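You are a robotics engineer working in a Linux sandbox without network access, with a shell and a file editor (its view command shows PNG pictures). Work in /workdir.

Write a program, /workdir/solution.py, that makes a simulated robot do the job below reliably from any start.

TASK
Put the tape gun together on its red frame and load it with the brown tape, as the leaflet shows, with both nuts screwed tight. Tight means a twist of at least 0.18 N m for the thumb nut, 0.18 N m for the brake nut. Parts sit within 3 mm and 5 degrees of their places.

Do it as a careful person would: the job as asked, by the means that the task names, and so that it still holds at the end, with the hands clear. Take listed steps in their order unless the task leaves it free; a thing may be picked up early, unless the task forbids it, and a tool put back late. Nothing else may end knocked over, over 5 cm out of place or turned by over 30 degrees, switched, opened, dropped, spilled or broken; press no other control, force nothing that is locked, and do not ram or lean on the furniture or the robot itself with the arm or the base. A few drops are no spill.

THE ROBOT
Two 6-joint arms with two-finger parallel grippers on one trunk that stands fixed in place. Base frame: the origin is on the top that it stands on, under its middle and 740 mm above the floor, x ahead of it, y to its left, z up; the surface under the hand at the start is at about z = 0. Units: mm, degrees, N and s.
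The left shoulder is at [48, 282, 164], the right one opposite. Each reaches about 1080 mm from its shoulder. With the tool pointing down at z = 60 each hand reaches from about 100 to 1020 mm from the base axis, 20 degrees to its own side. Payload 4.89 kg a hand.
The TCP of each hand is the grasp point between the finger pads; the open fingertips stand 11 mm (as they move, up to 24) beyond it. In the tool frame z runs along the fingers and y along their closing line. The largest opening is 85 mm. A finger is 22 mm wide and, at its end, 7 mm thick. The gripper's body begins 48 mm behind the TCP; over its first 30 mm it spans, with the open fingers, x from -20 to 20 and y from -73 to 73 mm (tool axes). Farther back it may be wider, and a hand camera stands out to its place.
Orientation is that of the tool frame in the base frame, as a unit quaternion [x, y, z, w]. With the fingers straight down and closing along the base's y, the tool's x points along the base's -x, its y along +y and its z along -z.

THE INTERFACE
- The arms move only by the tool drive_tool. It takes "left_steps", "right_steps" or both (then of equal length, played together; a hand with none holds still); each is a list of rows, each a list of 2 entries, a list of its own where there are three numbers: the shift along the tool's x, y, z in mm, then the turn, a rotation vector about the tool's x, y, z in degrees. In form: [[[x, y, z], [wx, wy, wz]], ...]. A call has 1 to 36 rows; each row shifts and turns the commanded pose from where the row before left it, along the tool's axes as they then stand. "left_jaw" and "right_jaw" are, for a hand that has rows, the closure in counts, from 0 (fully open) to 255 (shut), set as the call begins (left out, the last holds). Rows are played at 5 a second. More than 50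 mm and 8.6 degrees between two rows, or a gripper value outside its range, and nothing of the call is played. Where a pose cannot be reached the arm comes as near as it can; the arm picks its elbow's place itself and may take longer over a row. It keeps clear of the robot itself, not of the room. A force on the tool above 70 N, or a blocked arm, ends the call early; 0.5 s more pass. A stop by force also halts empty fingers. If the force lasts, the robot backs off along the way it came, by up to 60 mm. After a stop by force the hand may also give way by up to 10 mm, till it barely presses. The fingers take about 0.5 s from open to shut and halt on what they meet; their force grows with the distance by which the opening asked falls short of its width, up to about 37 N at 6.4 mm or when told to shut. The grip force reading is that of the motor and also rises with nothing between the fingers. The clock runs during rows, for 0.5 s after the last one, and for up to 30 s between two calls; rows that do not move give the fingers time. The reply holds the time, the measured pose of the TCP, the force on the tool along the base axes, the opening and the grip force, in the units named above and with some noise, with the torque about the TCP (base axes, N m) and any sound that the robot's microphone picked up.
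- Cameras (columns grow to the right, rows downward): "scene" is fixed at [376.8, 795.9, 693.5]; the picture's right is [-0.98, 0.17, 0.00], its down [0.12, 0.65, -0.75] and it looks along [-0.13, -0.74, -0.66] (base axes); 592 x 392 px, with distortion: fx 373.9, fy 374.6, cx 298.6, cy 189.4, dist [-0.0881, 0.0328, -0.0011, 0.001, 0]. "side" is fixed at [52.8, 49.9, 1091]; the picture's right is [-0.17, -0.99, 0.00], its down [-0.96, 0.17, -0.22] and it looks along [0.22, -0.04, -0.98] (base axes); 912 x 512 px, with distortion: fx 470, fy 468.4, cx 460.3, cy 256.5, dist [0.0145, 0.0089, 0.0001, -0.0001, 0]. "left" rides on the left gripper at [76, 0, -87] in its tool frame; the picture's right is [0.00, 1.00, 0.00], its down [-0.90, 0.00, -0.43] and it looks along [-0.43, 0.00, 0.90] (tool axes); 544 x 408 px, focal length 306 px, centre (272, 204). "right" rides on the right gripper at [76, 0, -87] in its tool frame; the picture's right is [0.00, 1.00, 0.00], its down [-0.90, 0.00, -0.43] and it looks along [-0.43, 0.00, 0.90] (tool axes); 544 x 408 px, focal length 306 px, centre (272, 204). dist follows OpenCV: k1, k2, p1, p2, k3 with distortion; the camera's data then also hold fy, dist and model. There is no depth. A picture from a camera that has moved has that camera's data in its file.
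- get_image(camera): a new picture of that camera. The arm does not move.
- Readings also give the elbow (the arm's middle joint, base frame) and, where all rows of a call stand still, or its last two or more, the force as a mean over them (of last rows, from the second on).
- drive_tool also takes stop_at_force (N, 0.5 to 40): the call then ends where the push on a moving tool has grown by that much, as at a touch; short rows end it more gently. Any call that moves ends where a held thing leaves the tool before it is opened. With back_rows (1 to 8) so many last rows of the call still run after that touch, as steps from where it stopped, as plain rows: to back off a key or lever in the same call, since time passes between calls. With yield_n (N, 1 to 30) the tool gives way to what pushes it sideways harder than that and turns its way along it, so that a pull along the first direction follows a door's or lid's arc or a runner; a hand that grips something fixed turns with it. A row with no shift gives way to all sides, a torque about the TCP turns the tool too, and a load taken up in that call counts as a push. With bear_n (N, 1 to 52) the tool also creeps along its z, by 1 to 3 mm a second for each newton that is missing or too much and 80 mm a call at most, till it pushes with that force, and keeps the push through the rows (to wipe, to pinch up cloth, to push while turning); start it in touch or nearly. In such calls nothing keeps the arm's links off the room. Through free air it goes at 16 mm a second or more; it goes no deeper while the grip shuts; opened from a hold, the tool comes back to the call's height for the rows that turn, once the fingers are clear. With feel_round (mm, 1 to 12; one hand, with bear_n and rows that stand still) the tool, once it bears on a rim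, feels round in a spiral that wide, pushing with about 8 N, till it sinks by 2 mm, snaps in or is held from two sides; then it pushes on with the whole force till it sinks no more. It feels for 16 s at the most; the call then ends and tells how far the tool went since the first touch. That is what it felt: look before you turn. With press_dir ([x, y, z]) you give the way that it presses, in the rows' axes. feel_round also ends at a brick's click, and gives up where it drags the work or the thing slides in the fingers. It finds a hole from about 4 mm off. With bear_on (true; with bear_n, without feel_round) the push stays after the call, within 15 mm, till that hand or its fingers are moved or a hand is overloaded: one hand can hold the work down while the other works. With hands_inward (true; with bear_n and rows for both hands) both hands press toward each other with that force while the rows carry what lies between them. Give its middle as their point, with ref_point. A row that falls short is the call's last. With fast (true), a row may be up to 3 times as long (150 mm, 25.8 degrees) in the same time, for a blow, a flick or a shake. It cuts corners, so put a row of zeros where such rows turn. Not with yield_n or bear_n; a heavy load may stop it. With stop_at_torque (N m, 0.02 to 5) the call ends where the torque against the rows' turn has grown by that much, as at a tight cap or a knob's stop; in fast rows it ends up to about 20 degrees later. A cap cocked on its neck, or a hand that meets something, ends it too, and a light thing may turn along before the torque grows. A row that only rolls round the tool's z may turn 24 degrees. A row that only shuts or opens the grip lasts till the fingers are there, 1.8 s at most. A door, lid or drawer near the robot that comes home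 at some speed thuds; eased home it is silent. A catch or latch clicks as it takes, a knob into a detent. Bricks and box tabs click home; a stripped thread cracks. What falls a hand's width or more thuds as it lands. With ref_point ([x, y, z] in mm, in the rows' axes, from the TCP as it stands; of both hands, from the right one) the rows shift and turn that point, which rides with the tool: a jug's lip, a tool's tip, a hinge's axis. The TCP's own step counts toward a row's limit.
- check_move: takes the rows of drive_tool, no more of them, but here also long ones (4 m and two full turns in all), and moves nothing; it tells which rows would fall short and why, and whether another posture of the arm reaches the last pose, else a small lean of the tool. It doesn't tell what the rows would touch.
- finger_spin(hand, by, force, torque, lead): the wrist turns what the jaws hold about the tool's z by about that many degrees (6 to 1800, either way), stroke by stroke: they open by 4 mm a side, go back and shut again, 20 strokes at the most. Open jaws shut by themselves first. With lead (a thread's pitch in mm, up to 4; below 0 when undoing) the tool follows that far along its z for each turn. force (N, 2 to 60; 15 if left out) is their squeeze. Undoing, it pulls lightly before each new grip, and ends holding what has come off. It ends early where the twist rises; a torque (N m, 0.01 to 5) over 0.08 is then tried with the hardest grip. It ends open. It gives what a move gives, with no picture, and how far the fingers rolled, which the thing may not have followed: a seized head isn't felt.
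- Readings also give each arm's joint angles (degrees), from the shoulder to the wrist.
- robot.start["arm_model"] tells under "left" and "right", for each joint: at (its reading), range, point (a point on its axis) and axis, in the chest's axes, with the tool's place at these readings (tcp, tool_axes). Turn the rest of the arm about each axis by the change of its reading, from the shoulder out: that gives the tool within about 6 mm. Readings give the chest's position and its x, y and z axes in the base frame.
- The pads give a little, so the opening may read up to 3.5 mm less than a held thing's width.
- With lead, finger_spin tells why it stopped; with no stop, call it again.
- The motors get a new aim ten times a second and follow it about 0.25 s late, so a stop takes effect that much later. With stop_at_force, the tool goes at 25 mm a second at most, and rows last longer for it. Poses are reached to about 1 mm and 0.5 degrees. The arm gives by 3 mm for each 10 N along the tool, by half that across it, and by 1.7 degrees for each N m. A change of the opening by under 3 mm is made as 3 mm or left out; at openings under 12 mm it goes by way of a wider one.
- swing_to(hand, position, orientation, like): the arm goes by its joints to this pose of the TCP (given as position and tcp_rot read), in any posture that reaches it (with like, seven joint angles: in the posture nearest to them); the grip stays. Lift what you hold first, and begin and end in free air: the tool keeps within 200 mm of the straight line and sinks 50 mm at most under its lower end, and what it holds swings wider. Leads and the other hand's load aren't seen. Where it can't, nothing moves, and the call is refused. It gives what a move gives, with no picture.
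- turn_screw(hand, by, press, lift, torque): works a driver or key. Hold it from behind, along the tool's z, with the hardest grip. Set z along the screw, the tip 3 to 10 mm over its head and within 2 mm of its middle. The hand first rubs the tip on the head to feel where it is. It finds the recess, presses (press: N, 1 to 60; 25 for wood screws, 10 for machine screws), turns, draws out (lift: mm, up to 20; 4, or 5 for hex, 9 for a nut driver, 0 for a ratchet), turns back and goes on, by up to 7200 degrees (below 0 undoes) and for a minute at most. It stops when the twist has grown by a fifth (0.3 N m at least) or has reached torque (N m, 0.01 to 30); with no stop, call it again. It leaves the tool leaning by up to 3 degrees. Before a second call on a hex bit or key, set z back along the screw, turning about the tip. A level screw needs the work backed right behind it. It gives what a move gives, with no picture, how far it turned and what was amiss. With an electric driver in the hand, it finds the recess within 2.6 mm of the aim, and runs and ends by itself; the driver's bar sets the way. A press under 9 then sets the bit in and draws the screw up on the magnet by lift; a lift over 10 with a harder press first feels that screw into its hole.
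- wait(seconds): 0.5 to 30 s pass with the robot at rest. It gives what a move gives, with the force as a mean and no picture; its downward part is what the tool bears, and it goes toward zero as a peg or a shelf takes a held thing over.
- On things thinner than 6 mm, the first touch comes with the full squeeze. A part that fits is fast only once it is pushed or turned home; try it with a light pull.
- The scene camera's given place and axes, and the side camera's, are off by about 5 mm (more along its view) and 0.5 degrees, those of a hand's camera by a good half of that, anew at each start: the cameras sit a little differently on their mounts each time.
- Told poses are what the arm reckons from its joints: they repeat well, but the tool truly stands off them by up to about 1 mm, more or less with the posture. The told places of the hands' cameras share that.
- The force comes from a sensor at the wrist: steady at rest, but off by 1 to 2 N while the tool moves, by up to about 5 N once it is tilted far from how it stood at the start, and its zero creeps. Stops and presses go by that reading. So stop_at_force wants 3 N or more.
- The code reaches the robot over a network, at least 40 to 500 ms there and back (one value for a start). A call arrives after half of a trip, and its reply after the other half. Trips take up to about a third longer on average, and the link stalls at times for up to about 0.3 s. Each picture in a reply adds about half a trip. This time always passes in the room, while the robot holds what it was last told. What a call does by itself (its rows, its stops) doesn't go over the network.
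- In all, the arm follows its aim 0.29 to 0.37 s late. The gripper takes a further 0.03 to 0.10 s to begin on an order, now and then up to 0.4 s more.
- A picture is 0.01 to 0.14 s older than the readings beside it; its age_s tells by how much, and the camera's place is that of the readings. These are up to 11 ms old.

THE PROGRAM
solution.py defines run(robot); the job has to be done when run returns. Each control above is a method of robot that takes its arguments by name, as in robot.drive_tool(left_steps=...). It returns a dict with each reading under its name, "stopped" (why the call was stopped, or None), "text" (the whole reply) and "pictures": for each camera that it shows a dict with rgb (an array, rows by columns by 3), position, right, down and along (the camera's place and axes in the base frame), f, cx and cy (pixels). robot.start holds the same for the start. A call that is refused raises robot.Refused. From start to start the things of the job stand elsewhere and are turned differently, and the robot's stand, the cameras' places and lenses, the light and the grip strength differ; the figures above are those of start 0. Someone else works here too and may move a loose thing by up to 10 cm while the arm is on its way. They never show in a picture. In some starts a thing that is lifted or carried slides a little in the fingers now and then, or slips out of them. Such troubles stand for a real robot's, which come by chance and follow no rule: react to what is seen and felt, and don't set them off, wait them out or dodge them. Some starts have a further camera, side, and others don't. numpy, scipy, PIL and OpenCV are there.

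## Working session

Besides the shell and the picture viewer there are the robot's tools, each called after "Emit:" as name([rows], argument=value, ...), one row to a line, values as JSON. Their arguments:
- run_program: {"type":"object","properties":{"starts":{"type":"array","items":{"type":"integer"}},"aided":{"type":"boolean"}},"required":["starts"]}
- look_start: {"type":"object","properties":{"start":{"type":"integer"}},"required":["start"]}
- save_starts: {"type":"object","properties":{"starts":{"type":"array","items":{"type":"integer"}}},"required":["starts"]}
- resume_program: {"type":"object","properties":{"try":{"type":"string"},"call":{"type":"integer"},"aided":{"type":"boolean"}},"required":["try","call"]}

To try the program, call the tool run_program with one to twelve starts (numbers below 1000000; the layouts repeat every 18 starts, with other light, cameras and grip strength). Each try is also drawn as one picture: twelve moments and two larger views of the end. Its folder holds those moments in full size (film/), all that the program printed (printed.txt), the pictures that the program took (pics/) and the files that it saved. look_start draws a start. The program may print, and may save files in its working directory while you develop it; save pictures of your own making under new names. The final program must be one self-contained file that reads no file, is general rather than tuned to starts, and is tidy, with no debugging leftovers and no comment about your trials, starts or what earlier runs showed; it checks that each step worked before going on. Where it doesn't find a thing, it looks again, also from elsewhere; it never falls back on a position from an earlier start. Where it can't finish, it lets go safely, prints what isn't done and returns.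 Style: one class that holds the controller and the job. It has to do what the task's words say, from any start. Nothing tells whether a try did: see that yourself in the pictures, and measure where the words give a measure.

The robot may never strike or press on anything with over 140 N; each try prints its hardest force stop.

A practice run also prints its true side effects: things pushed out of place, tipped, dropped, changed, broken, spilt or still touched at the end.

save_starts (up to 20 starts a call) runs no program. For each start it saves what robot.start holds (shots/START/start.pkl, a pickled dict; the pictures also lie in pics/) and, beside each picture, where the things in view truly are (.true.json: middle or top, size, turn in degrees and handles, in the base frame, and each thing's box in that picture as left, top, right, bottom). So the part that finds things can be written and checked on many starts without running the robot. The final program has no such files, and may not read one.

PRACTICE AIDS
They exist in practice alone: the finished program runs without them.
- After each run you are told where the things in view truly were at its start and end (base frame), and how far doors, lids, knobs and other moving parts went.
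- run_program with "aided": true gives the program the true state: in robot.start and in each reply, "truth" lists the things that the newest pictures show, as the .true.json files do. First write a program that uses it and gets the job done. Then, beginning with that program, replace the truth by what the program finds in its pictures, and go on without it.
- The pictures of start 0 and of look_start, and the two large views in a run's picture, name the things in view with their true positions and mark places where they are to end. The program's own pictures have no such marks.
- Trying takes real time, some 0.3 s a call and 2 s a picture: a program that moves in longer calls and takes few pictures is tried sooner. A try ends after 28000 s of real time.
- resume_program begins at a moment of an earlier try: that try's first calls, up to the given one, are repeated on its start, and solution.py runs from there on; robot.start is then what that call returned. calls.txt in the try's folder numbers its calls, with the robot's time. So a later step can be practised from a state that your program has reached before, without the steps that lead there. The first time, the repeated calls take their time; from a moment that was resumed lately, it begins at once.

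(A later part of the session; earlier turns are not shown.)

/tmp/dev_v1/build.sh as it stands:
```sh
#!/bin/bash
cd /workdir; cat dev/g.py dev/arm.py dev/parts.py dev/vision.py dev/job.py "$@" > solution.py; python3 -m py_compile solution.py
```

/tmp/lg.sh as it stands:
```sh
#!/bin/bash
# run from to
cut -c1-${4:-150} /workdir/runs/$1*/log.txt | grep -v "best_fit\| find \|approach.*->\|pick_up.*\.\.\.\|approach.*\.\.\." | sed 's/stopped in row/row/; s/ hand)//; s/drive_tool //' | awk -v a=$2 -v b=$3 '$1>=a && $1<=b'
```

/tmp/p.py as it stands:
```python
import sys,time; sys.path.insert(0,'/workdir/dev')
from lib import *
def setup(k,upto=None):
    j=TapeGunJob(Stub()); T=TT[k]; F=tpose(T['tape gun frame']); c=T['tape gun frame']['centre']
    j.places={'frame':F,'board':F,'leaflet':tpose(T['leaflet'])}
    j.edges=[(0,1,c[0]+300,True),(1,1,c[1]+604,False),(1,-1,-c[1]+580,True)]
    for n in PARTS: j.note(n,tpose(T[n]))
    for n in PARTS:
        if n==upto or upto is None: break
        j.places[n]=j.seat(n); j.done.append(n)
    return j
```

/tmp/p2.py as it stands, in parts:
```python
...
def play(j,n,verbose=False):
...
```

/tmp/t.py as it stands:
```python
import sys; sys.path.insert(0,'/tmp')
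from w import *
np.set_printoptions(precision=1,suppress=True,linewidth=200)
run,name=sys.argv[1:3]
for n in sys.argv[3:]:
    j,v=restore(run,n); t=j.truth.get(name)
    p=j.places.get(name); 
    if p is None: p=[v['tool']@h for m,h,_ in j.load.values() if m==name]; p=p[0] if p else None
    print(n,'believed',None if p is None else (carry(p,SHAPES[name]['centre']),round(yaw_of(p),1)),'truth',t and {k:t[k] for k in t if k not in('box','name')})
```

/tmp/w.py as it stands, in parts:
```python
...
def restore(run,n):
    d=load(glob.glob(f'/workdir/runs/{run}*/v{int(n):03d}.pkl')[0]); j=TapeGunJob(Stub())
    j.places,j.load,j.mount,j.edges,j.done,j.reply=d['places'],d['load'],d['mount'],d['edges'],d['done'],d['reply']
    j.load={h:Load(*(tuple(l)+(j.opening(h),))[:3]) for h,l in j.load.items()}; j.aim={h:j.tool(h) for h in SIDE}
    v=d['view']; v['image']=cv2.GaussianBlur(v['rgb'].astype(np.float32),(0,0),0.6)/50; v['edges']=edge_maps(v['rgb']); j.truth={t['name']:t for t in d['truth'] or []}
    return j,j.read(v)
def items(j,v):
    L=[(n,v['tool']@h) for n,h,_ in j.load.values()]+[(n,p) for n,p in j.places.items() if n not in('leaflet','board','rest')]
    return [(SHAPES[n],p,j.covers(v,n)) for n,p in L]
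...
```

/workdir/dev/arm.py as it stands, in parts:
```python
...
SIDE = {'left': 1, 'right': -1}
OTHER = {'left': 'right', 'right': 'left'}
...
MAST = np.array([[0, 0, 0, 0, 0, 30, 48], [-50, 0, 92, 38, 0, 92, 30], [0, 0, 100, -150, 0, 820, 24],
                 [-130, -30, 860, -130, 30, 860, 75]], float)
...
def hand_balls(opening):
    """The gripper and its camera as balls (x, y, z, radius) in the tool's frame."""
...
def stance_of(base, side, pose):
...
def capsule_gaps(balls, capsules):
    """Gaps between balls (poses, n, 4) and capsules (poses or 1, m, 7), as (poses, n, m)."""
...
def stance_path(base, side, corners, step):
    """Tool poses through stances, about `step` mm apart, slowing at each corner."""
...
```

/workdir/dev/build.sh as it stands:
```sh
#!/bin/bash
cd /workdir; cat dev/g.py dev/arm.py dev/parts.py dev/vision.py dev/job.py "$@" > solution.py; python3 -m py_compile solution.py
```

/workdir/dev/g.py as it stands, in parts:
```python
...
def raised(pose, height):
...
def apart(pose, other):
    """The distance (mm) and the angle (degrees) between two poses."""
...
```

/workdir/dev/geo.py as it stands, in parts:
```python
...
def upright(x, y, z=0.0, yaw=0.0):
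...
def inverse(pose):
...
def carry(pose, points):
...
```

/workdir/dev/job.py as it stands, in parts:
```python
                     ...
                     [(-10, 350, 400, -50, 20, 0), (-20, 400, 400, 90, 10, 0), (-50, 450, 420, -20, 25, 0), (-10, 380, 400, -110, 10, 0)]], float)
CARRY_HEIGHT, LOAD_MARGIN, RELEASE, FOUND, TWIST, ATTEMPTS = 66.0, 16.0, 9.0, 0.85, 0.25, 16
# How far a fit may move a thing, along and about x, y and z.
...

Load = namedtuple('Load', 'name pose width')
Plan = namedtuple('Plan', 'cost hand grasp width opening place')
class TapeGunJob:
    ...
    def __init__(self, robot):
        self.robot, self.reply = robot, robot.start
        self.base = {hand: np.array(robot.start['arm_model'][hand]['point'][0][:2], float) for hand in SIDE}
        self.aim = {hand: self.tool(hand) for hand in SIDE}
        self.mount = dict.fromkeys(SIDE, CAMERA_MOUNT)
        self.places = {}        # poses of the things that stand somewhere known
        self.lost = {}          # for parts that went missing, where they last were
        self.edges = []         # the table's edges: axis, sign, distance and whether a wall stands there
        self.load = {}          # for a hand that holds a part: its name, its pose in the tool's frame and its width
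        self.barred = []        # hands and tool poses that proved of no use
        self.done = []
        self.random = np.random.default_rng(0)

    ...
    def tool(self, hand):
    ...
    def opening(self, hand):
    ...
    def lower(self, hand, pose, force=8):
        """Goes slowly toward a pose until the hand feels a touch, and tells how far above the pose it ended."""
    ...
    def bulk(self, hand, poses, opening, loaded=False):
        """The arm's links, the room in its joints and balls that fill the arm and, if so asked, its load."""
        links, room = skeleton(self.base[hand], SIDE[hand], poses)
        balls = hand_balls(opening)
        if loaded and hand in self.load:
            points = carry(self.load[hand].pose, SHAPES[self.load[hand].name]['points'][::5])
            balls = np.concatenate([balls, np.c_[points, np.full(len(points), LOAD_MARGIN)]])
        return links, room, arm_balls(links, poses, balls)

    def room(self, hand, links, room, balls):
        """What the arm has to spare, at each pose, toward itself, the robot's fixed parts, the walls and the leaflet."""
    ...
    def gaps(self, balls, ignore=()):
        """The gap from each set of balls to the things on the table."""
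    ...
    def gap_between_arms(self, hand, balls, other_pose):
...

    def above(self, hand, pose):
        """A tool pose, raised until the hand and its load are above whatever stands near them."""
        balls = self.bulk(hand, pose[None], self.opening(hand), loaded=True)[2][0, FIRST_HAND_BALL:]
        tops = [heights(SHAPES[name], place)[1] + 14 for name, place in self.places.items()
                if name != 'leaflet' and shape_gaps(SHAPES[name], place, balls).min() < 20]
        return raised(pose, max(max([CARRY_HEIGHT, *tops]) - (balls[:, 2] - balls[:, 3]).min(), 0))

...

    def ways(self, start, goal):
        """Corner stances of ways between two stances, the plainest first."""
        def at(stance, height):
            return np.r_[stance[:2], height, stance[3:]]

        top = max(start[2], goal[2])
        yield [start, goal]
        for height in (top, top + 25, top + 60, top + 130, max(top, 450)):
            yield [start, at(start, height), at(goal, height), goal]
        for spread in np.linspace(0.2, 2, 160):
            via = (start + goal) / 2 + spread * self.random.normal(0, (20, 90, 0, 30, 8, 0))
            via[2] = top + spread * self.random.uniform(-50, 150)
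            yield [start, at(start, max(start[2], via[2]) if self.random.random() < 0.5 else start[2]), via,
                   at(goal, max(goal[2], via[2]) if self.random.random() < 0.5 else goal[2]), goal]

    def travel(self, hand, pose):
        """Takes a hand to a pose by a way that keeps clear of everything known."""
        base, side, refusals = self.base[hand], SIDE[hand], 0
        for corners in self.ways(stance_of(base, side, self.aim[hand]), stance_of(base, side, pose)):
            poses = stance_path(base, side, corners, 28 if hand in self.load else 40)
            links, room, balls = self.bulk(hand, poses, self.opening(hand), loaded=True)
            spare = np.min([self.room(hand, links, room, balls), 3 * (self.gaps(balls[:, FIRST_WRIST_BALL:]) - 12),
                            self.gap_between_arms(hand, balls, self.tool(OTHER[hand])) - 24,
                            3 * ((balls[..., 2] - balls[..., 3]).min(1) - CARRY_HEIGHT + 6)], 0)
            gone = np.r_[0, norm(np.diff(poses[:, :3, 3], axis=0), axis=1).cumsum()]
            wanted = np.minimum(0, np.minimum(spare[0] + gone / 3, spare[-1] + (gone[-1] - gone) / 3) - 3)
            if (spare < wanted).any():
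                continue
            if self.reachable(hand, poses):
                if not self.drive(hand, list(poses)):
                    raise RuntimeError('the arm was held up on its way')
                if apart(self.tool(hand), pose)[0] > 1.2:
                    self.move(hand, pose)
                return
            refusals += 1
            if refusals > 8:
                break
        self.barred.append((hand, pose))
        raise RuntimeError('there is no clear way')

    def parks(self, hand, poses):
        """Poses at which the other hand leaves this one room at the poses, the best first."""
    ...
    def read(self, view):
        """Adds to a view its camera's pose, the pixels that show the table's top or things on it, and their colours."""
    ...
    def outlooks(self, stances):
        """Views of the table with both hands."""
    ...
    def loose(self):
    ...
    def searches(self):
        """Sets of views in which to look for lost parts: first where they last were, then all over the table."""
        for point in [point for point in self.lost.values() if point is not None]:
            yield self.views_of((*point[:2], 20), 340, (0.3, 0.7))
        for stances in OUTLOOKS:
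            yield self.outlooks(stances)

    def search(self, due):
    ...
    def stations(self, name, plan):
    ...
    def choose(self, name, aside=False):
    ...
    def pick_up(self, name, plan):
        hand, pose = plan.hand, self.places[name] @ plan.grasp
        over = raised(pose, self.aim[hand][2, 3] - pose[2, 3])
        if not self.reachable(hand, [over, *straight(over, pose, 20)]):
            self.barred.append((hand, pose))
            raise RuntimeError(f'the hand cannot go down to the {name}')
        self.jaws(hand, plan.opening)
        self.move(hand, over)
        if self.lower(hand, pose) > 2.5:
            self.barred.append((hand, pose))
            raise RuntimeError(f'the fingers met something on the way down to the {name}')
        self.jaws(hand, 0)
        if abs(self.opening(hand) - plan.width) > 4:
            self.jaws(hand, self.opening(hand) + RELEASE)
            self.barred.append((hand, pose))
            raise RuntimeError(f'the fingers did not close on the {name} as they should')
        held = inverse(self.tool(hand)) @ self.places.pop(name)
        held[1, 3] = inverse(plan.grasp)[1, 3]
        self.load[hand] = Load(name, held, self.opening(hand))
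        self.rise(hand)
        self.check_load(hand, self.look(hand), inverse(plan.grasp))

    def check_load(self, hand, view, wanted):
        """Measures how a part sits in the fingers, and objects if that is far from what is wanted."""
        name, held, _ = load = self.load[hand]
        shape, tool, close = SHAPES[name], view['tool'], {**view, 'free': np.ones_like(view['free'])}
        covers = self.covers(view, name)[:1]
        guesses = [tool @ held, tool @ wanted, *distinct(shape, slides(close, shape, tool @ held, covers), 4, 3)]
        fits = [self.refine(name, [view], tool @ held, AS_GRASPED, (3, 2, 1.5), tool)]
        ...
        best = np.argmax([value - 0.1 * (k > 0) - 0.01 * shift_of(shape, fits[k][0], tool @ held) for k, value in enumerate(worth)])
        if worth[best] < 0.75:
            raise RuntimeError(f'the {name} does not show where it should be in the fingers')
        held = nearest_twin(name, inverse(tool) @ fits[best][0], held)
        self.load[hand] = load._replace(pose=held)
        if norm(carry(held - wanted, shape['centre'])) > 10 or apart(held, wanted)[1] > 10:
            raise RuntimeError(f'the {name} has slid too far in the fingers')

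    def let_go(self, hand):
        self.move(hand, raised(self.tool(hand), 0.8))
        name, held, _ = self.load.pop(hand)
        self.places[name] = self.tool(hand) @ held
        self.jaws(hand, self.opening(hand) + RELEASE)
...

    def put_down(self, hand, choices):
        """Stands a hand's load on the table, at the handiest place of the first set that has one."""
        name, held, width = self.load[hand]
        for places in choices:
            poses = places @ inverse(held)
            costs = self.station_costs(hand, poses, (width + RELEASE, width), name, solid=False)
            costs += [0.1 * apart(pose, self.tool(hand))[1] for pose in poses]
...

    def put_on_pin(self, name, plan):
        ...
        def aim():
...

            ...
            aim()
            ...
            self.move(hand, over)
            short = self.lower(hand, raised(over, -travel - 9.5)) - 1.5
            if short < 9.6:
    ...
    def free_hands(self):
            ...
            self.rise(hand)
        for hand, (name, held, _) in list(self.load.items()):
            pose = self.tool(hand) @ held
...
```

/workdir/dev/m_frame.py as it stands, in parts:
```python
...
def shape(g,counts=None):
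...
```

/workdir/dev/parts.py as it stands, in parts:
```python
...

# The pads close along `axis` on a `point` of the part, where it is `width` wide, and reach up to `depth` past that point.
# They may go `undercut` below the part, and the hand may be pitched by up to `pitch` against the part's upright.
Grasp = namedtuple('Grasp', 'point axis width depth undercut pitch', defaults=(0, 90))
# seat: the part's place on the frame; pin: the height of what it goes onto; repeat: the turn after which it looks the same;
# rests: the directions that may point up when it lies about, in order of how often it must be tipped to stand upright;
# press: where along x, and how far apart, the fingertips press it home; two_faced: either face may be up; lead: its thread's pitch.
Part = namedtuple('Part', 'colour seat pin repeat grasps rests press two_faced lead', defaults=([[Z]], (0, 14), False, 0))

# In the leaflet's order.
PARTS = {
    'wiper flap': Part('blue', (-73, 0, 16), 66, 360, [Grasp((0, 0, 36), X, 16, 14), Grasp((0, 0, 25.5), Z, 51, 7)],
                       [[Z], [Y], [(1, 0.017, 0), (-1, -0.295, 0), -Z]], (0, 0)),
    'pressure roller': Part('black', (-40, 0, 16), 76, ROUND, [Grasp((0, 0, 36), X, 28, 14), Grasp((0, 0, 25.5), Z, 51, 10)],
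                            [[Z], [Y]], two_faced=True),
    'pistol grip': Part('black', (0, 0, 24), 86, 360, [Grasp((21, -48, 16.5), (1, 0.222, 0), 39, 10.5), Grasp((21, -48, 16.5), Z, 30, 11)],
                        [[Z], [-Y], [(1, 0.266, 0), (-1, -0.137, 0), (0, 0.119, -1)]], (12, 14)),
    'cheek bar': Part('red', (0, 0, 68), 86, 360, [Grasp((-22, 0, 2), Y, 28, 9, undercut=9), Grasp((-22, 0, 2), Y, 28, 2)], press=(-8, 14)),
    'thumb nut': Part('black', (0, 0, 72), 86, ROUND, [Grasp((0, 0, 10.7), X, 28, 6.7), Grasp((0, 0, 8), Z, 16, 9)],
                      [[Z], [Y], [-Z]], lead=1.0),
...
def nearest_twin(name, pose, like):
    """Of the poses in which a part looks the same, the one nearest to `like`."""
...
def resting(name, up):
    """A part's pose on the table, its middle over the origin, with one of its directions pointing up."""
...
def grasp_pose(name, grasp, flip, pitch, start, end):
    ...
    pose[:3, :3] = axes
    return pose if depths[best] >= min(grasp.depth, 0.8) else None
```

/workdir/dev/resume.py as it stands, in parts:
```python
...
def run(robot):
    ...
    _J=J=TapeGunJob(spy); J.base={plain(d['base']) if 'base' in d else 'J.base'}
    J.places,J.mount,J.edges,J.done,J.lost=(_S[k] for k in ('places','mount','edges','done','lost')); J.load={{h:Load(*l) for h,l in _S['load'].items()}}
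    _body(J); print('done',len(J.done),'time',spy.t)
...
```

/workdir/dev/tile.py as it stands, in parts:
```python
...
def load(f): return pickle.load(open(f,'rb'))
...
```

Emit:
resume_program(try="015_start44", call=224, aided=true)

```text
start 44: the program ran to its end; ended at 523 s after 21 calls; force stops 0; side effects: gun grip is still touched; picture: runs/016_start44/film.png
truly, at the start (base frame, mm): wiper flap middle [326.0, 127.0, 26.0], turned -175.0 degrees; pressure roller middle [86.0, 27.0, 26.0], turned -78.0 degrees; pistol grip middle [395.0, 328.0, 22.0], turned 37.0 degrees; cheek bar middle [460.0, 131.0, 14.0], turned -66.0 degrees; tape hub middle [234.0, -272.0, 26.0], turned 24.0 degrees; parcel tape middle [460.0, -459.0, 24.0], turned -66.0 degrees; brake disc middle [191.0, -62.0, 5.0], turned -73.0 degrees; thumb nut middle [319.0, 48.0, 8.0], turned -173.0 degrees; brake nut middle [331.0, -307.0, 8.0], turned 124.0 degrees; leaflet middle [630.0, -63.0, 133.0], turned -90.0 degrees; tape gun frame middle [431.0, -98.0, 52.0], turned -90.0 degrees; rib rest middle [460.0, 131.0, 6.0], turned 24.0 degrees
truly, at the end (base frame, mm): wiper flap middle [411.0, -33.0, 42.0], turned -90.0 degrees; pressure roller middle [389.0, -67.0, 42.0], turned 102.0 degrees; pistol grip middle [331.0, -128.0, 106.0], turned -89.0 degrees; cheek bar middle [460.0, 131.0, 14.0], turned -66.0 degrees; tape hub middle [234.0, -272.0, 26.0], turned 24.0 degrees; parcel tape middle [460.0, -459.0, 24.0], turned -66.0 degrees; brake disc middle [191.0, -62.0, 5.0], turned -73.0 degrees; thumb nut middle [319.0, 48.0, 8.0], turned -173.0 degrees; brake nut middle [331.0, -307.0, 8.0], turned 124.0 degrees; tape gun frame middle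 [432.0, -98.0, 52.0], turned -90.0 degrees; leaflet middle [630.0, -63.0, 133.0], turned -90.0 degrees; rib rest middle [460.0, 131.0, 6.0], turned 24.0 degrees
58 6.0 [0.3, 0.0, -0.3] [-0.01, 0.03, 0.02] [  0.3  -0.  -64.2]
48 15.3 [0.7, 0.2, -0.7] [-0.01, 0.08, 0.01] [  0.6  -0.1 -63.4]
38 24.9 [0.5, 0.9, -0.3] [-0.09, 0.06, 0.01] [  0.6   0.  -63. ]
20 41.5 [0.5, 0.8, -1.2] [-0.11, 0.05, 0.02] [  0.5   0.3 -61.6]
0 61.0 [1.0, 1.1, -1.2] [-0.15, 0.14, 0.02] [  0.4   0.1 -61.1]
done 2 time 522.2
```

```bash
cd /workdir; cut -c1-170 runs/016_start44/log.txt; python3 /tmp/w.py zoom 4 016_start44:1 2 3 7
```

```text
 226   497 look v001 left <339.1 -127.4 150.1 y-168.1 t0.3> w39.3
 226   497   in hand pistol grip: shift [ 0.1 -0.1  0.1] turn [ 0.2 -0.2  0.1] 
 229   502 look v002 left <339.4 -127.3 122.7 y-167.7 t0.3> w39.3
 230   504    ! drive_tool left [339.1, -127.2, 116.6] F[0.3, 0.2, -0.3] w39.3 stopped in row 5 (left hand): touch
 230   504 lower left <339.1 -127.6 110.6 y-167.4 t0.3> -> 6.02
 232   506 look v003 left <339.1 -127.3 116.8 y-167.7 t0.3> w39.3
 232   506   in hand pistol grip: shift [-2.8 -0.1  0.7] turn [ 0.1 -0.8 -0.7] 
 233   509    ! drive_tool left [339.4, -127.2, 115.9] F[0.8, 0.4, -0.6] w39.3 stopped in row 2 (left hand): touch
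 233   509 lower left <339.1 -127.6 100.6 y-167.4 t0.3> -> 15.32
 235   510 look v004 left <339.4 -127.2 116.0 y-167.7 t0.3> w39.3
 235   510   in hand pistol grip: shift [-0.1  0.  -0.1] turn [-0.   0.3 -0. ] 
 236   512    ! drive_tool left [339.5, -127.3, 115.5] F[0.7, 1.0, -0.5] w39.3 stopped in row 2 (left hand): touch
 236   512 lower left <339.1 -127.6 90.6 y-167.4 t0.3> -> 24.92
 238   514 look v005 left <339.5 -127.3 115.6 y-167.7 t0.3> w39.3
 238   514   in hand pistol grip: shift [-0.2 -0.  -0. ] turn [ 0.1  1.  -0. ] 
 239   517    ! drive_tool left [339.4, -127.5, 114.1] F[0.6, 0.9, -1.2] w39.3 stopped in row 3 (left hand): touch
 239   517 lower left <339.1 -127.6 72.6 y-167.4 t0.3> -> 41.52
 241   518 look v006 left <339.4 -127.6 114.2 y-167.7 t0.3> w39.3
 241   518   in hand pistol grip: shift [-0.2 -0.  -0.1] turn [-0.1  0.5  0. ] 
 242   521    ! drive_tool left [339.3, -127.4, 113.6] F[1.1, 1.1, -1.1] w39.3 stopped in row 3 (left hand): touch
 242   521 lower left <339.1 -127.6 52.6 y-167.4 t0.3> -> 61.02
 244   522 look v007 left <339.3 -127.4 113.7 y-167.7 t0.3> w39.3
 244   522   in hand pistol grip: shift [-0.1  0.  -0.1] turn [ 0.1  0.6 -0. ] 
```

View /workdir/pics/a.png

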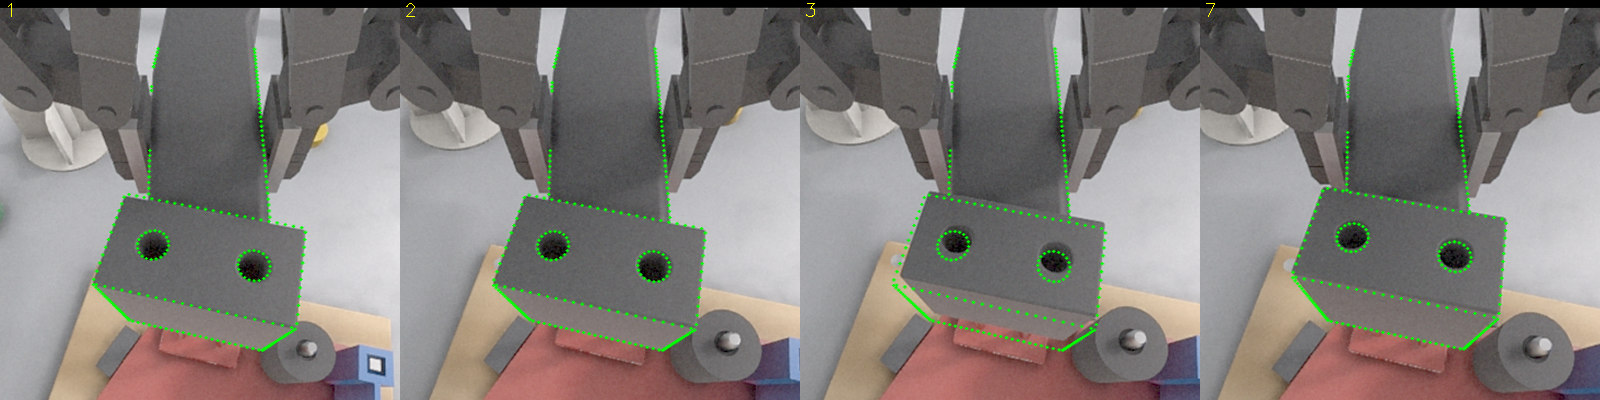

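```bash
cd /workdir; cat > /tmp/p3.py <<'E'
import sys; sys.path.insert(0,'/tmp')
from p2 import *
names=[n for n in PARTS if len(sys.argv)<2 or any(a in n for a in sys.argv[1:])]
for n in names:
    for rank,ups in enumerate(PARTS[n].rests):
        for up in ups if rank else ():
            for yaw in (20,140):
                j=setup(7,n); j.places[n]=upright(300,-260,0,yaw)@resting(n,up)
                for m in list(j.loose()):
                    if m!=n and apart(j.places[m],j.places[n])[0]<120: del j.places[m]
                print(n,np.round(up,2),yaw,play(j,n,True).replace(n,''),flush=True)
E
timeout 550 python3 /tmp/p3.py flap roller thumb
```

```text
wiper flap [0. 1. 0.] 20  | r c69 p-30/-0>60/-0 w16 o22 ->[ 275. -221.] | l c28 p-0/-0>0/-0 w16 o22
wiper flap [0. 1. 0.] 140  | l c14 p-0/-0>-0/-0 w16 o22 ->[ 292. -222.] | l c42 p-45/-0>45/-0 w16 o22 ->[ 269. -181.] | l c22 p-0/-0>0/-0 w16 o22
wiper flap [1. 0. 0.] 20  | l c30 p-0/0>-0/0 w51 o22 ->[ 353. -286.] | l c30 p-0/0>-0/0 w51 o22 ->[ 393. -286.] | l c30 p-0/0>-0/0 w51 o22 ->[ 433. -286.] | l c31 p-0/0>-0/0 w51 o22 ->[ 473. -286.] | l c31 p-0/0>-0/0 w51 o22 ->[ 514. -277.] | l c30 p-0/0>-0/0 w51 o22 ->[ 554. -277.] ENDLESS
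wiper flap [1. 0. 0.] 140  | l c34 p0/-0>0/-0 w51 o22 ->[ 247. -194.] | l c30 p0/-0>0/-0 w51 o22 ->[ 247. -194.] | l c30 p0/-0>0/-0 w51 o22 ->[ 247. -194.] | l c30 p0/-0>0/-0 w51 o22 ->[ 247. -194.] | l c30 p0/-0>0/-0 w51 o22 ->[ 247. -194.] | l c30 p0/-0>0/-0 w51 o22 ->[ 247. -194.] ENDLESS
wiper flap [-1.  -0.3  0. ] 20  | l c47 p0/-0>-0/-0 w51 o22 ->[ 269. -232.] | l c30 p-0/-0>-0/-0 w51 o22 ->[ 269. -232.] | l c30 p-0/-0>-0/-0 w51 o22 ->[ 269. -232.] | l c30 p-0/-0>-0/-0 w51 o22 ->[ 269. -232.] | l c30 p-0/-0>-0/-0 w51 o22 ->[ 269. -232.] | l c30 p-0/-0>-0/-0 w51 o22 ->[ 269. -232.] ENDLESS
wiper flap [-1.  -0.3  0. ] 140  | l c33 p-0/0>0/0 w51 o22 ->[ 331. -208.] | l c30 p0/0>0/0 w51 o22 ->[ 331. -168.] | l c30 p0/0>0/0 w51 o22 ->[ 331. -168.] | l c30 p0/0>0/0 w51 o22 ->[ 331. -168.] | l c30 p0/0>0/0 w51 o22 ->[ 331. -168.] | l c30 p0/0>0/0 w51 o22 ->[ 331. -168.] ENDLESS
wiper flap [-0. -0. -1.] 20  | r c56 p-30/-0>60/-0 w16 o22 ->[ 287. -175.] | l c50 p45/-0>-45/-0 w16 o22 ->[ 291. -219.] | l c28 p0/-0>0/-0 w16 o22
wiper flap [-0. -0. -1.] 140  | l c6 p0/-0>0/-0 w16 o22 ->[ 291. -219.] | l c48 p-45/-0>45/-0 w16 o22 ->[ 286. -225.] | r c46 p45/-0>-45/-0 w16 o22 ->[ 291. -219.] | l c28 p0/-0>0/-0 w16 o22
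pressure roller [0. 1. 0.] 20  | l c28 p-45/0>45/0 w28 o22 ->[ 280. -200.] 3s | l c14 p-0/0>0/0 w28 o22
pressure roller [0. 1. 0.] 140  | l c52 p43/21>-45/0 w28 o22 ->[ 280. -200.] 2s | l c14 p0/0>0/-0 w28 o22
thumb nut [0. 1. 0.] 20  | r c56 p43/-21>-45/-0 w28 o22 ->[ 320. -280.] | l c21 p0/-0>0/-0 w28 o22
thumb nut [0. 1. 0.] 140  | l c48 p43/21>-45/0 w28 o22 ->[ 320. -280.] | l c21 p0/-0>0/-0 w28 o22
thumb nut [-0. -0. -1.] 20  | l c35 p-45/0>45/0 w28 o22 ->[ 313. -276.] | r c122 p-30/0>60/0 w28 o11 ->[ 320. -280.] | l c21 p0/-0>0/-0 w28 o22
thumb nut [-0. -0. -1.] 140  | l c35 p-45/-0>45/-0 w28 o22 ->[ 313. -276.] | r c122 p-30/-0>60/0 w28 o11 ->[ 320. -280.] | l c21 p0/-0>0/-0 w28 o22
```

```bash
cd /workdir; /tmp/lg.sh 015_start0 255 275 170; cat > /tmp/a.py <<'E'
import sys; sys.path.insert(0,'/tmp')
from w import *
np.set_printoptions(precision=1,suppress=True,linewidth=200)
import re
L=open('/workdir/runs/015_start0/log.txt').read()
n=int(re.findall(r'look v(\d+)',L[:L.index('install thumb nut')])[-1])
j,v=restore('015_start0',n); j.done.append('cheek bar'); j.lost={}
p=j.choose('thumb nut'); print(p.hand,p.cost); h=p.hand
pose=raised(j.above(h,j.places['thumb nut']@p.grasp),24); base,side=j.base[h],SIDE[h]
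print(stance_of(base,side,j.aim[h]),stance_of(base,side,pose), j.tool(OTHER[h])[:3,3],[q[:3,3] for q in j.parks(h,j.stations('thumb nut',p))[:3]])
for k,corners in zip(range(7),j.ways(stance_of(base,side,j.aim[h]),stance_of(base,side,pose))):
    poses=stance_path(base,side,corners,40); links,room,balls=j.bulk(h,poses,85)
    print(k,room.min(),j.room(h,links,room,balls).min(),j.gaps(balls[:,23:]).min(),j.gap_between_arms(h,balls,j.tool(OTHER[h])).min(),capsule_gaps(balls,MAST[None]).min())
E
python3 /tmp/a.py
```

```text
 256   486   put_on_pin cheek bar Plan(31 right w28 o50 at<338.4 13.9 84.5 y90.1 t0.0>) -> -0.03
 256   486   inspect cheek bar right ...
 259   489     look v043 right <339.0 14.7 128.5 y89.8 t2.3> w85.3
 259   489   inspect cheek bar right -> 0.90
 259   489 install thumb nut ...
 259   489     choose thumb nut -> Plan(19 left w28 o50 at<336.8 -6.3 99.5 y-45.1 t0.0>)
 259   489   obstacle thumb nut -> None
 259   489     choose thumb nut False -> Plan(19 left w28 o50 at<336.8 -6.3 99.5 y-45.1 t0.0>)
 263   500   approach thumb nut False RAISED there is no clear way
 263   500     choose thumb nut -> Plan(20 left w28 o50 at<336.8 -6.3 99.5 y-45.1 t0.0>)
 263   500   obstacle thumb nut -> None
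 263   500     choose thumb nut False -> Plan(20 left w28 o50 at<336.8 -6.3 99.5 y-45.1 t0.0>)
 263   500   approach thumb nut False RAISED there is no clear way
 263   500     choose thumb nut -> Plan(22 left w28 o50 at<336.8 -6.3 99.5 y-45.1 t0.0>)
 263   500   obstacle thumb nut -> None
 263   500     choose thumb nut False -> Plan(22 left w28 o50 at<336.8 -6.3 99.5 y-45.1 t0.0>)
 269   516     look v044 left <225.6 -198.1 101.7 y-10.2 t0.4> w84.5
 269   516     sight thumb nut view -> True
 273   527     lower left <224.8 -198.2 27.6 y-10.3 t0.0> -> -0.80
left 19.53369723359172
[-45.1 379.6 620.4   0.4   0.3   0.1] [-63.  625.8 101.3  -7.3  -0.   -0. ] [339.   14.7 128.5] [array([233.9, -56.5, 620. ]), array([ 322.1, -114. ,  620. ]), array([134. , -23.9, 620. ])]
0 30.388211473925992 52.0 40.0 -81.03257839694311 124.04188436272943
1 -16.0 -48.0 40.0 -76.09746173343686 84.17836266837202
2 -16.0 -48.0 40.0 -77.36807289989125 84.28683129738113
3 -16.0 -48.0 40.0 -78.04629473085978 84.96701983014913
4 -16.0 -48.0 40.0 -80.61980799115037 83.43851113597103
5 -16.0 -48.0 40.0 -76.09746173343686 84.17836266837202
6 -7.675743331709089 -23.027229995127268 40.0 -78.38499105595722 124.04188436272943
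```

```bash
cd /workdir; python3 - <<'E'
s=open('dev/job.py').read()
def rep(a,b):
    global s
    assert s.count(a)==1,(s.count(a),a); s=s.replace(a,b)
rep("CARRY_HEIGHT, LOAD_MARGIN, RELEASE, FOUND, TWIST, ATTEMPTS = 66.0, 16.0, 9.0, 0.85, 0.25, 16",
"""# How high above the table a hand stays, and the room left round a load whose place in the fingers is known or in doubt (mm).
EMPTY_HEIGHT, CARRY_HEIGHT, LOAD_MARGIN, DOUBT_MARGIN = 66.0, 14.0, 8.0, 35.0
RELEASE, FOUND, TWIST, ATTEMPTS = 9.0, 0.85, 0.25, 20""")
rep("Load = namedtuple('Load', 'name pose width')","Load = namedtuple('Load', 'name pose width margin')")
rep("# for a hand that holds a part: its name, its pose in the tool's frame and its width","# for a hand that holds a part: what it is and how it sits in the tool's frame")
rep("np.full(len(points), LOAD_MARGIN)","np.full(len(points), self.load[hand].margin)")
rep('''    def above(self, hand, pose):''','''    def floor(self, hand):
        return CARRY_HEIGHT if hand in self.load else EMPTY_HEIGHT

    def above(self, hand, pose):''')
rep("max(max([CARRY_HEIGHT, *tops])","max(max([self.floor(hand), *tops])")
rep("min(1) - CARRY_HEIGHT + 6)","min(1) - self.floor(hand) + 6)")
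rep('''    def ways(self, start, goal):
        """Corner stances of ways between two stances, the plainest first."""
        def at(stance, height):
            return np.r_[stance[:2], height, stance[3:]]

        top = max(start[2], goal[2])
        yield [start, goal]
        for height in (top, top + 25, top + 60, top + 130, max(top, 450)):
            yield [start, at(start, height), at(goal, height), goal]
        for spread in np.linspace(0.2, 2, 160):
            via = (start + goal) / 2 + spread * self.random.normal(0, (20, 90, 0, 30, 8, 0))
            via[2] = top + spread * self.random.uniform(-50, 150)
            yield [start, at(start, max(start[2], via[2]) if self.random.random() < 0.5 else start[2]), via,
                   at(goal, max(goal[2], via[2]) if self.random.random() < 0.5 else goal[2]), goal]
''','''    def ways(self, start, goal, loaded):
        """Corner stances of ways between two stances, the plainest first; a load stays low for as long as it can."""
        def at(stance, height):
            return np.r_[stance[:2], height, stance[3:]]

        low, top = sorted((start[2], goal[2]))
        if loaded and top > low + 20:
            shares = np.linspace(1, 0, 13) if start[2] == low else np.linspace(0, 1, 13)
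            for share, height in itertools.chain(*(itertools.product(chunk, (low, low + 45)) for chunk in np.array_split(shares, 2))):
                via = start + share * (goal - start)
                before, after = (height, top) if start[2] == low else (top, height)
                yield [start, at(start, before), at(via, before), at(via, after), at(goal, after), goal]
        yield [start, goal]
        for height in (top, top + 25, top + 60, top + 130, 450, (low + top) / 2):
            yield [start, at(start, height), at(goal, height), goal]
        for spread in np.linspace(0.2, 2, 200):
            via = (start + goal) / 2 + spread * self.random.normal(0, (20, 90, 0, 30, 8, 0))
            via[2] = self.random.uniform(low, top + 150 * spread)
            yield [start, at(start, self.random.choice((start[2], via[2]))), via, at(goal, self.random.choice((goal[2], via[2]))), goal]
''')
rep("self.ways(stance_of(base, side, self.aim[hand]), stance_of(base, side, pose))","self.ways(stance_of(base, side, self.aim[hand]), stance_of(base, side, pose), hand in self.load)")
rep("Load(name, held, self.opening(hand))","Load(name, held, self.opening(hand), LOAD_MARGIN)")
rep("""        name, held, _ = load = self.load[hand]
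        shape, tool, close""","""        name, held, width, _ = self.load[hand]
        shape, tool, close""")
rep("""        if worth[best] < 0.75:
            raise RuntimeError(f'the {name} does not show where it should be in the fingers')
        held = nearest_twin(name, inverse(tool) @ fits[best][0], held)
        self.load[hand] = load._replace(pose=held)
        if norm(carry(held - wanted, shape['centre'])) > 10 or apart(held, wanted)[1] > 10:
            raise RuntimeError(f'the {name} has slid too far in the fingers')
""","""        held = nearest_twin(name, inverse(tool) @ fits[best][0], held) if worth[best] > 0.75 else held
        astray = worth[best] <= 0.75 or norm(carry(held - wanted, shape['centre'])) > 10 or apart(held, wanted)[1] > 10
        self.load[hand] = Load(name, held, width, DOUBT_MARGIN if astray else LOAD_MARGIN)
        if astray:
            raise RuntimeError(f'the {name} has slid too far in the fingers')
""")
rep("name, held, _ = self.load.pop(hand)","name, held, _, _ = self.load.pop(hand)")
rep("""        name, held, width = self.load[hand]
        for places in choices:
            poses = places @ inverse(held)
""","""        name, held, width, _ = self.load[hand]
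        for places in choices:
            poses, balls = places @ inverse(held), hand_balls(width)
            poses = raised(poses, max(0.3 - (carry(poses[0], balls[:, :3])[:, 2] - balls[:, 3]).min(), 0))
""")
rep("self.lower(hand, raised(over, -travel - 9.5)) - 1.5","self.lower(hand, raised(over, -travel - 9.5), part.push) - 1.5")
rep("for hand, (name, held, _) in list","for hand, (name, held, _, _) in list")
rep("""            yield self.outlooks(stances)
""","""            yield self.outlooks(stances + self.random.normal(0, (5, 25, 0, 20, 0, 0), stances.shape))
""")
open('dev/job.py','w').write(s)

s=open('dev/parts.py').read()
rep("""# The pads close along `axis` on a `point` of the part, where it is `width` wide, and reach up to `depth` past that point.
# They may go `undercut` below the part, and the hand may be pitched by up to `pitch` against the part's upright.
Grasp = namedtuple('Grasp', 'point axis width depth undercut pitch', defaults=(0, 90))""",
"""# The pads close along `axis` on a `point` of the part, where it is `width` wide, and reach from `least` to `depth` past that point.
# They may go `undercut` below the part, and the hand may be pitched by up to `pitch` against the part's upright.
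Grasp = namedtuple('Grasp', 'point axis width depth least undercut pitch', defaults=(0, 0, 90))""")
rep("""two_faced: either face may be up; lead: its thread's pitch.
Part = namedtuple('Part', 'colour seat pin repeat grasps rests press two_faced lead', defaults=([[Z]], (0, 14), False, 0))""",
"""two_faced: either face may be up;
# lead: its thread's pitch; push: the force (N) that it takes on its pin without turning in the fingers.
Part = namedtuple('Part', 'colour seat pin repeat grasps rests press two_faced lead push', defaults=([[Z]], (0, 14), False, 0, 8))""")
rep("Grasp((0, 0, 25.5), Z, 51, 7)]","Grasp((0, 0, 25.5), Z, 51, 7, least=-2)]")
rep("""[Grasp((21, -48, 16.5), (1, 0.222, 0), 39, 10.5), Grasp((21, -48, 16.5), Z, 30, 11)],
                        [[Z], [-Y], [(1, 0.266, 0), (-1, -0.137, 0), (0, 0.119, -1)]], (12, 14)),""",
"""[Grasp((17.7, -33, 16.5), (1, 0.222, 0), 38.5, 10.5), Grasp((21, -48, 16.5), Z, 30, 11)],
                        [[Z], [-Y], [(1, 0.266, 0), (-1, -0.137, 0), (0, 0.119, -1)]], (12, 14), push=4),""")
rep("press=(-8, 14)),","\n                      press=(-8, 14), push=6),")
s=s.replace("Y, 28, 2)], \n","Y, 28, 2)],\n")
rep("depths[best] >= min(grasp.depth, 0.8)","depths[best] >= grasp.least")
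open('dev/parts.py','w').write(s)
for f,a,b in (('/tmp/w.py',"(tuple(l)+(j.opening(h),))[:3]","(tuple(l)+(j.opening(h),8)[len(l)-2:])"),('/tmp/w.py',"n,h,_ in","n,h,*_ in"),('/tmp/t.py',"m,h,_ in","m,h,*_ in"),('dev/resume.py',"Load(*l)","Load(*(*l,8)[:4])")):
    s=open(f).read(); rep(a,b); open(f,'w').write(s)
E
timeout 280 python3 /tmp/p3.py flap grip > /tmp/o1.txt & timeout 280 python3 /tmp/p3.py tape disc 'brake nut' > /tmp/o2.txt; wait; cut -c1-260 /tmp/o1.txt /tmp/o2.txt
```

```text
wiper flap [0. 1. 0.] 20  | r c69 p-30/-0>60/-0 w16 o22 ->[ 275. -221.] | l c28 p-0/-0>0/-0 w16 o22
wiper flap [0. 1. 0.] 140  | l c14 p-0/-0>-0/-0 w16 o22 ->[ 292. -222.] | l c42 p-45/-0>45/-0 w16 o22 ->[ 269. -181.] | l c22 p-0/-0>0/-0 w16 o22
wiper flap [1. 0. 0.] 20  | l c60 p-44/0>45/0 w51 o22 ->[ 320. -255.] | r c74 p-30/-0>60/-0 w16 o22 ->[ 299. -246.] | l c25 p-0/-0>0/-0 w16 o22
wiper flap [1. 0. 0.] 140  | l c85 p44/-0>-45/-0 w51 o22 ->[ 258. -212.] | l c46 p-45/-0>45/-0 w16 o22 ->[ 269. -181.] | l c22 p-0/-0>0/-0 w16 o22
wiper flap [-1.  -0.3  0. ] 20  | r c96 p-46/-0>60/-0 w51 o22 ->[ 305. -207.] | l c13 p-0/-0>-0/-0 w16 o22 ->[ 292. -222.] | l c42 p-45/-0>45/-0 w16 o22 ->[ 269. -181.] | l c22 p-0/-0>0/-0 w16 o22
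wiper flap [-1.  -0.3  0. ] 140  | l c33 p-0/0>0/0 w51 o22 ->[ 331. -208.] | r c84 p-46/-0>60/-0 w51 o22 ->[ 326. -225.] | r c46 p45/-0>-45/-0 w16 o22 ->[ 326. -261.] | l c28 p0/-0>0/-0 w16 o22
wiper flap [-0. -0. -1.] 20  | r c56 p-30/-0>60/-0 w16 o22 ->[ 287. -175.] | l c50 p45/-0>-45/-0 w16 o22 ->[ 291. -219.] | l c28 p0/-0>0/-0 w16 o22
wiper flap [-0. -0. -1.] 140  | l c6 p0/-0>0/-0 w16 o22 ->[ 291. -219.] | l c48 p-45/-0>45/-0 w16 o22 ->[ 286. -225.] | r c46 p45/-0>-45/-0 w16 o22 ->[ 291. -219.] | l c28 p0/-0>0/-0 w16 o22
pistol grip [-0. -1. -0.] 20  | l c56 p-30/-0>-30/-0 w30 o22 ->[198. 110.] | l c57 p-30/-0>-30/-0 w30 o22 ->[198. 150.] | l c56 p-30/-0>-30/-0 w30 o22 ->[194. 131.] | l c56 p-30/-0>-30/-0 w30 o22 ->[198. 150.] | l c56 p-30/-0>-30/-0 w30 o22 ->[194. 131.] | l c
pistol grip [-0. -1. -0.] 140  | r c60 p-30/-0>-30/-0 w30 o22 ->[ 346. -253.] | r c56 p-30/-0>-30/-0 w30 o22 ->[ 331. -234.] | l c48 p-30/-0>-30/-0 w30 o22 ->[ 291. -234.] | l c48 p-30/-0>-30/-0 w30 o22 ->[ 291. -234.] | l c48 p-30/-0>-30/-0 w30 o22 ->[ 291. -
pistol grip [1.  0.3 0. ] 20  | r c109 p-45/-0>60/-0 w30 o22 ->[209.  52.] | r c48 p-30/-0>-30/-0 w30 o22 ->[209.  52.] | r c48 p-30/-0>-30/-0 w30 o22 ->[209.  52.] | r c48 p-30/-0>-30/-0 w30 o22 ->[209.  52.] | r c48 p-30/-0>-30/-0 w30 o22 ->[209.  52.] | r c
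pistol grip [1.  0.3 0. ] 140  | l c73 p-45/-0>60/-0 w30 o22 ->[170.  78.] | r c55 p-30/-0>-30/-0 w30 o22 ->[186.  67.] | r c50 p-30/-0>-30/-0 w30 o22 ->[209.  52.] | r c48 p-30/-0>-30/-0 w30 o22 ->[209.  52.] | r c48 p-30/-0>-30/-0 w30 o22 ->[209.  52.] | r c
pistol grip [-1.  -0.1  0. ] 20  | r c67 p37/-0>-45/-0 w30 o22 ->[209.  52.] | r c48 p-30/-0>-30/-0 w30 o22 ->[209.  52.] | r c48 p-30/-0>-30/-0 w30 o22 ->[209.  52.] | r c48 p-30/-0>-30/-0 w30 o22 ->[209.  52.] | r c48 p-30/-0>-30/-0 w30 o22 ->[209.  52.] | r
pistol grip [-1.  -0.1  0. ] 140  | r c60 p37/-0>-45/-0 w30 o22 ->[209.  52.] | r c48 p-30/-0>-30/-0 w30 o22 ->[209.  52.] | r c48 p-30/-0>-30/-0 w30 o22 ->[209.  52.] | r c48 p-30/-0>-30/-0 w30 o22 ->[209.  52.] | r c48 p-30/-0>-30/-0 w30 o22 ->[209.  52.] | 
pistol grip [ 0.   0.1 -1. ] 20  | l c2 p0/-1>-0/-1 w38.5 o22 ->[234.  38.] | l c1 p-0/-1>-0/-1 w38.5 o22 ->[234.  38.] | l c1 p-0/-1>-0/-1 w38.5 o22 ->[234.  38.] | l c1 p-0/-1>-0/-1 w38.5 o22 ->[234.  38.] | l c1 p-0/-1>-0/-1 w38.5 o22 ->[234.  38.] | l c1 p
pistol grip [ 0.   0.1 -1. ] 140  | l c6 p0/-1>-0/-1 w38.5 o22 ->[ 382. -290.] | l c1 p-0/-1>-0/-1 w38.5 o22 ->[ 422. -330.] | l c1 p-0/-1>-0/-1 w38.5 o22 ->[ 462. -370.] | l c1 p-0/-1>-0/-1 w38.5 o22 ->[ 502. -370.] | r c4 p-0/-1>-0/-1 w38.5 o22 ->[ 574. -326
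tape hub [1.  1.  0.5] 20  | l c90 p-47/-0>24/-0 w55.6 o22
tape hub [1.  1.  0.5] 140  | l c71 p-47/-0>24/-0 w55.6 o22
parcel tape [0. 1. 0.] 20  | l c34 p0/0>0/-0 w48 o22 ->[ 341. -228.] 3s | l c30 p0/-0>0/-0 w48 o22 ->[ 381. -228.] 3s | l c31 p-0/-0>0/0 w48 o22 ->[ 417. -223.] 3s | l c31 p0/0>0/0 w48 o22 ->[ 417. -223.] 3s | l c31 p0/0>0/0 w48 o22 ->[ 417. -223.] 3s | l c31 
parcel tape [0. 1. 0.] 140  | l c31 p0/-0>0/-0 w48 o22 ->[ 299. -292.] 3s | l c30 p0/-0>0/-0 w48 o22 ->[ 299. -292.] 3s | l c30 p0/-0>0/-0 w48 o22 ->[ 299. -292.] 3s | l c30 p0/-0>0/-0 w48 o22 ->[ 299. -292.] 3s | l c30 p0/-0>0/-0 w48 o22 ->[ 299. -292.] 3s | 
brake disc [0. 1. 0.] 20  | l c30 p-45/0>45/0 w32 o22 ->[ 320. -240.] 2s | l c23 p-0/-0>0/0 w32 o22
brake disc [0. 1. 0.] 140  | r c33 p45/-0>-45/-0 w32 o22 ->[ 320. -280.] 2s | l c23 p0/-0>0/-0 w32 o22
brake nut [0. 1. 0.] 20  | r c45 p-29/-17>60/-0 w36 o22 ->[ 320. -240.] | l c19 p-0/-0>0/-0 w36 o22
brake nut [0. 1. 0.] 140  | r c33 p45/-0>-45/-0 w36 o22 ->[ 320. -280.] | l c19 p0/-0>0/-0 w36 o22
brake nut [-0. -0. -1.] 20  | l c29 p-45/0>45/0 w36 o22 ->[ 328. -242.] 2s | l c31 p-45/0>45/0 w36 o22 ->[ 320. -240.] | l c19 p-0/-0>0/-0 w36 o22
brake nut [-0. -0. -1.] 140  | l c30 p45/-0>-45/-0 w36 o22 ->[ 316. -273.] 2s | r c48 p-29/-17>60/-0 w36 o22 ->[ 320. -280.] | l c19 p-0/-0>0/-0 w36 o22
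```

```bash
cd /workdir; python3 - <<'E'
s=open('dev/parts.py').read()
a="38.5, 10.5), Grasp((21, -48, 16.5), Z, 30, 11)],"
assert a in s
s=s.replace(a,"38.5, 10.5), Grasp((30.5, -95, 16.5), (1, 0.155, 0), 37, 10.5),\n                                                  Grasp((21, -48, 16.5), Z, 30, 11)],")
open('dev/parts.py','w').write(s)
E
timeout 280 python3 /tmp/p3.py grip | cut -c1-200 & python3 /tmp/p2.py | grep -o "^[0-9]*\||pistol[^|]*\|NONE\|ENDLESS" | tr '\n' ' '; wait; dev/build.sh dev/log.py
```

```text
pistol grip [-0. -1. -0.] 20  | l c83 p-65/21>24/-0 w37 o22
pistol grip [-0. -1. -0.] 140  | l c87 p-44/12>45/-0 w37 o22 ->[ 263. -245.] | l c22 p0/-0>0/-0 w38.5 o22
pistol grip [1.  0.3 0. ] 20  | r c139 p-45/-0>60/-0 w30 o22 ->[209.  52.] | r c68 p-44/12>45/-0 w37 o22 ->[176.  28.] | r c21 p0/-0>0/-0 w38.5 o22
pistol grip [1.  0.3 0. ] 140  | l c103 p-45/-0>60/-0 w30 o22 ->[170.  78.] | l c91 p-65/21>24/-0 w37 o22
pistol grip [-1.  -0.1  0. ] 20  | r c97 p37/-0>-45/-0 w30 o22 ->[209.  52.] | r c68 p-44/12>45/-0 w37 o22 ->[176.  28.] | r c21 p0/-0>0/-0 w38.5 o22
pistol grip [-1.  -0.1  0. ] 140  | r c90 p37/-0>-45/-0 w30 o22 ->[209.  52.] | r c68 p-44/12>45/-0 w37 o22 ->[176.  28.] | r c21 p0/-0>0/-0 w38.5 o22
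pistol grip [ 0.   0.1 -1. ] 20  | l c67 p-37/-1>59/17 w37 o22 ->[209.  52.] | r c68 p-44/12>45/-0 w37 o22 ->[176.  28.] | r c21 p0/-0>0/-0 w38.5 o22
pistol grip [ 0.   0.1 -1. ] 140  | l c6 p0/-1>-0/-1 w38.5 o22 ->[ 382. -290.] | r c70 p-37/-1>59/17 w37 o22 ->[ 429. -286.] | l c79 p-44/12>45/-0 w37 o22 ->[ 430. -336.] | r c24 p0/-0>0/-0 w38.5 o22
0 1 2 |pistol grip r c36 p0/-0>0/-0 w38.5 o22  3 4 5 |pistol grip r c28 p0/-0>0/-0 w38.5 o22  6 7 |pistol grip r c35 p0/-0>0/-0 w38.5 o22  8 9 10 11 |pistol grip r c28 p0/-0>0/-0 w38.5 o22  12 13 14 15 16 17 |pistol grip r c39 p0/-0>0/-0 w38.5 o22  
```

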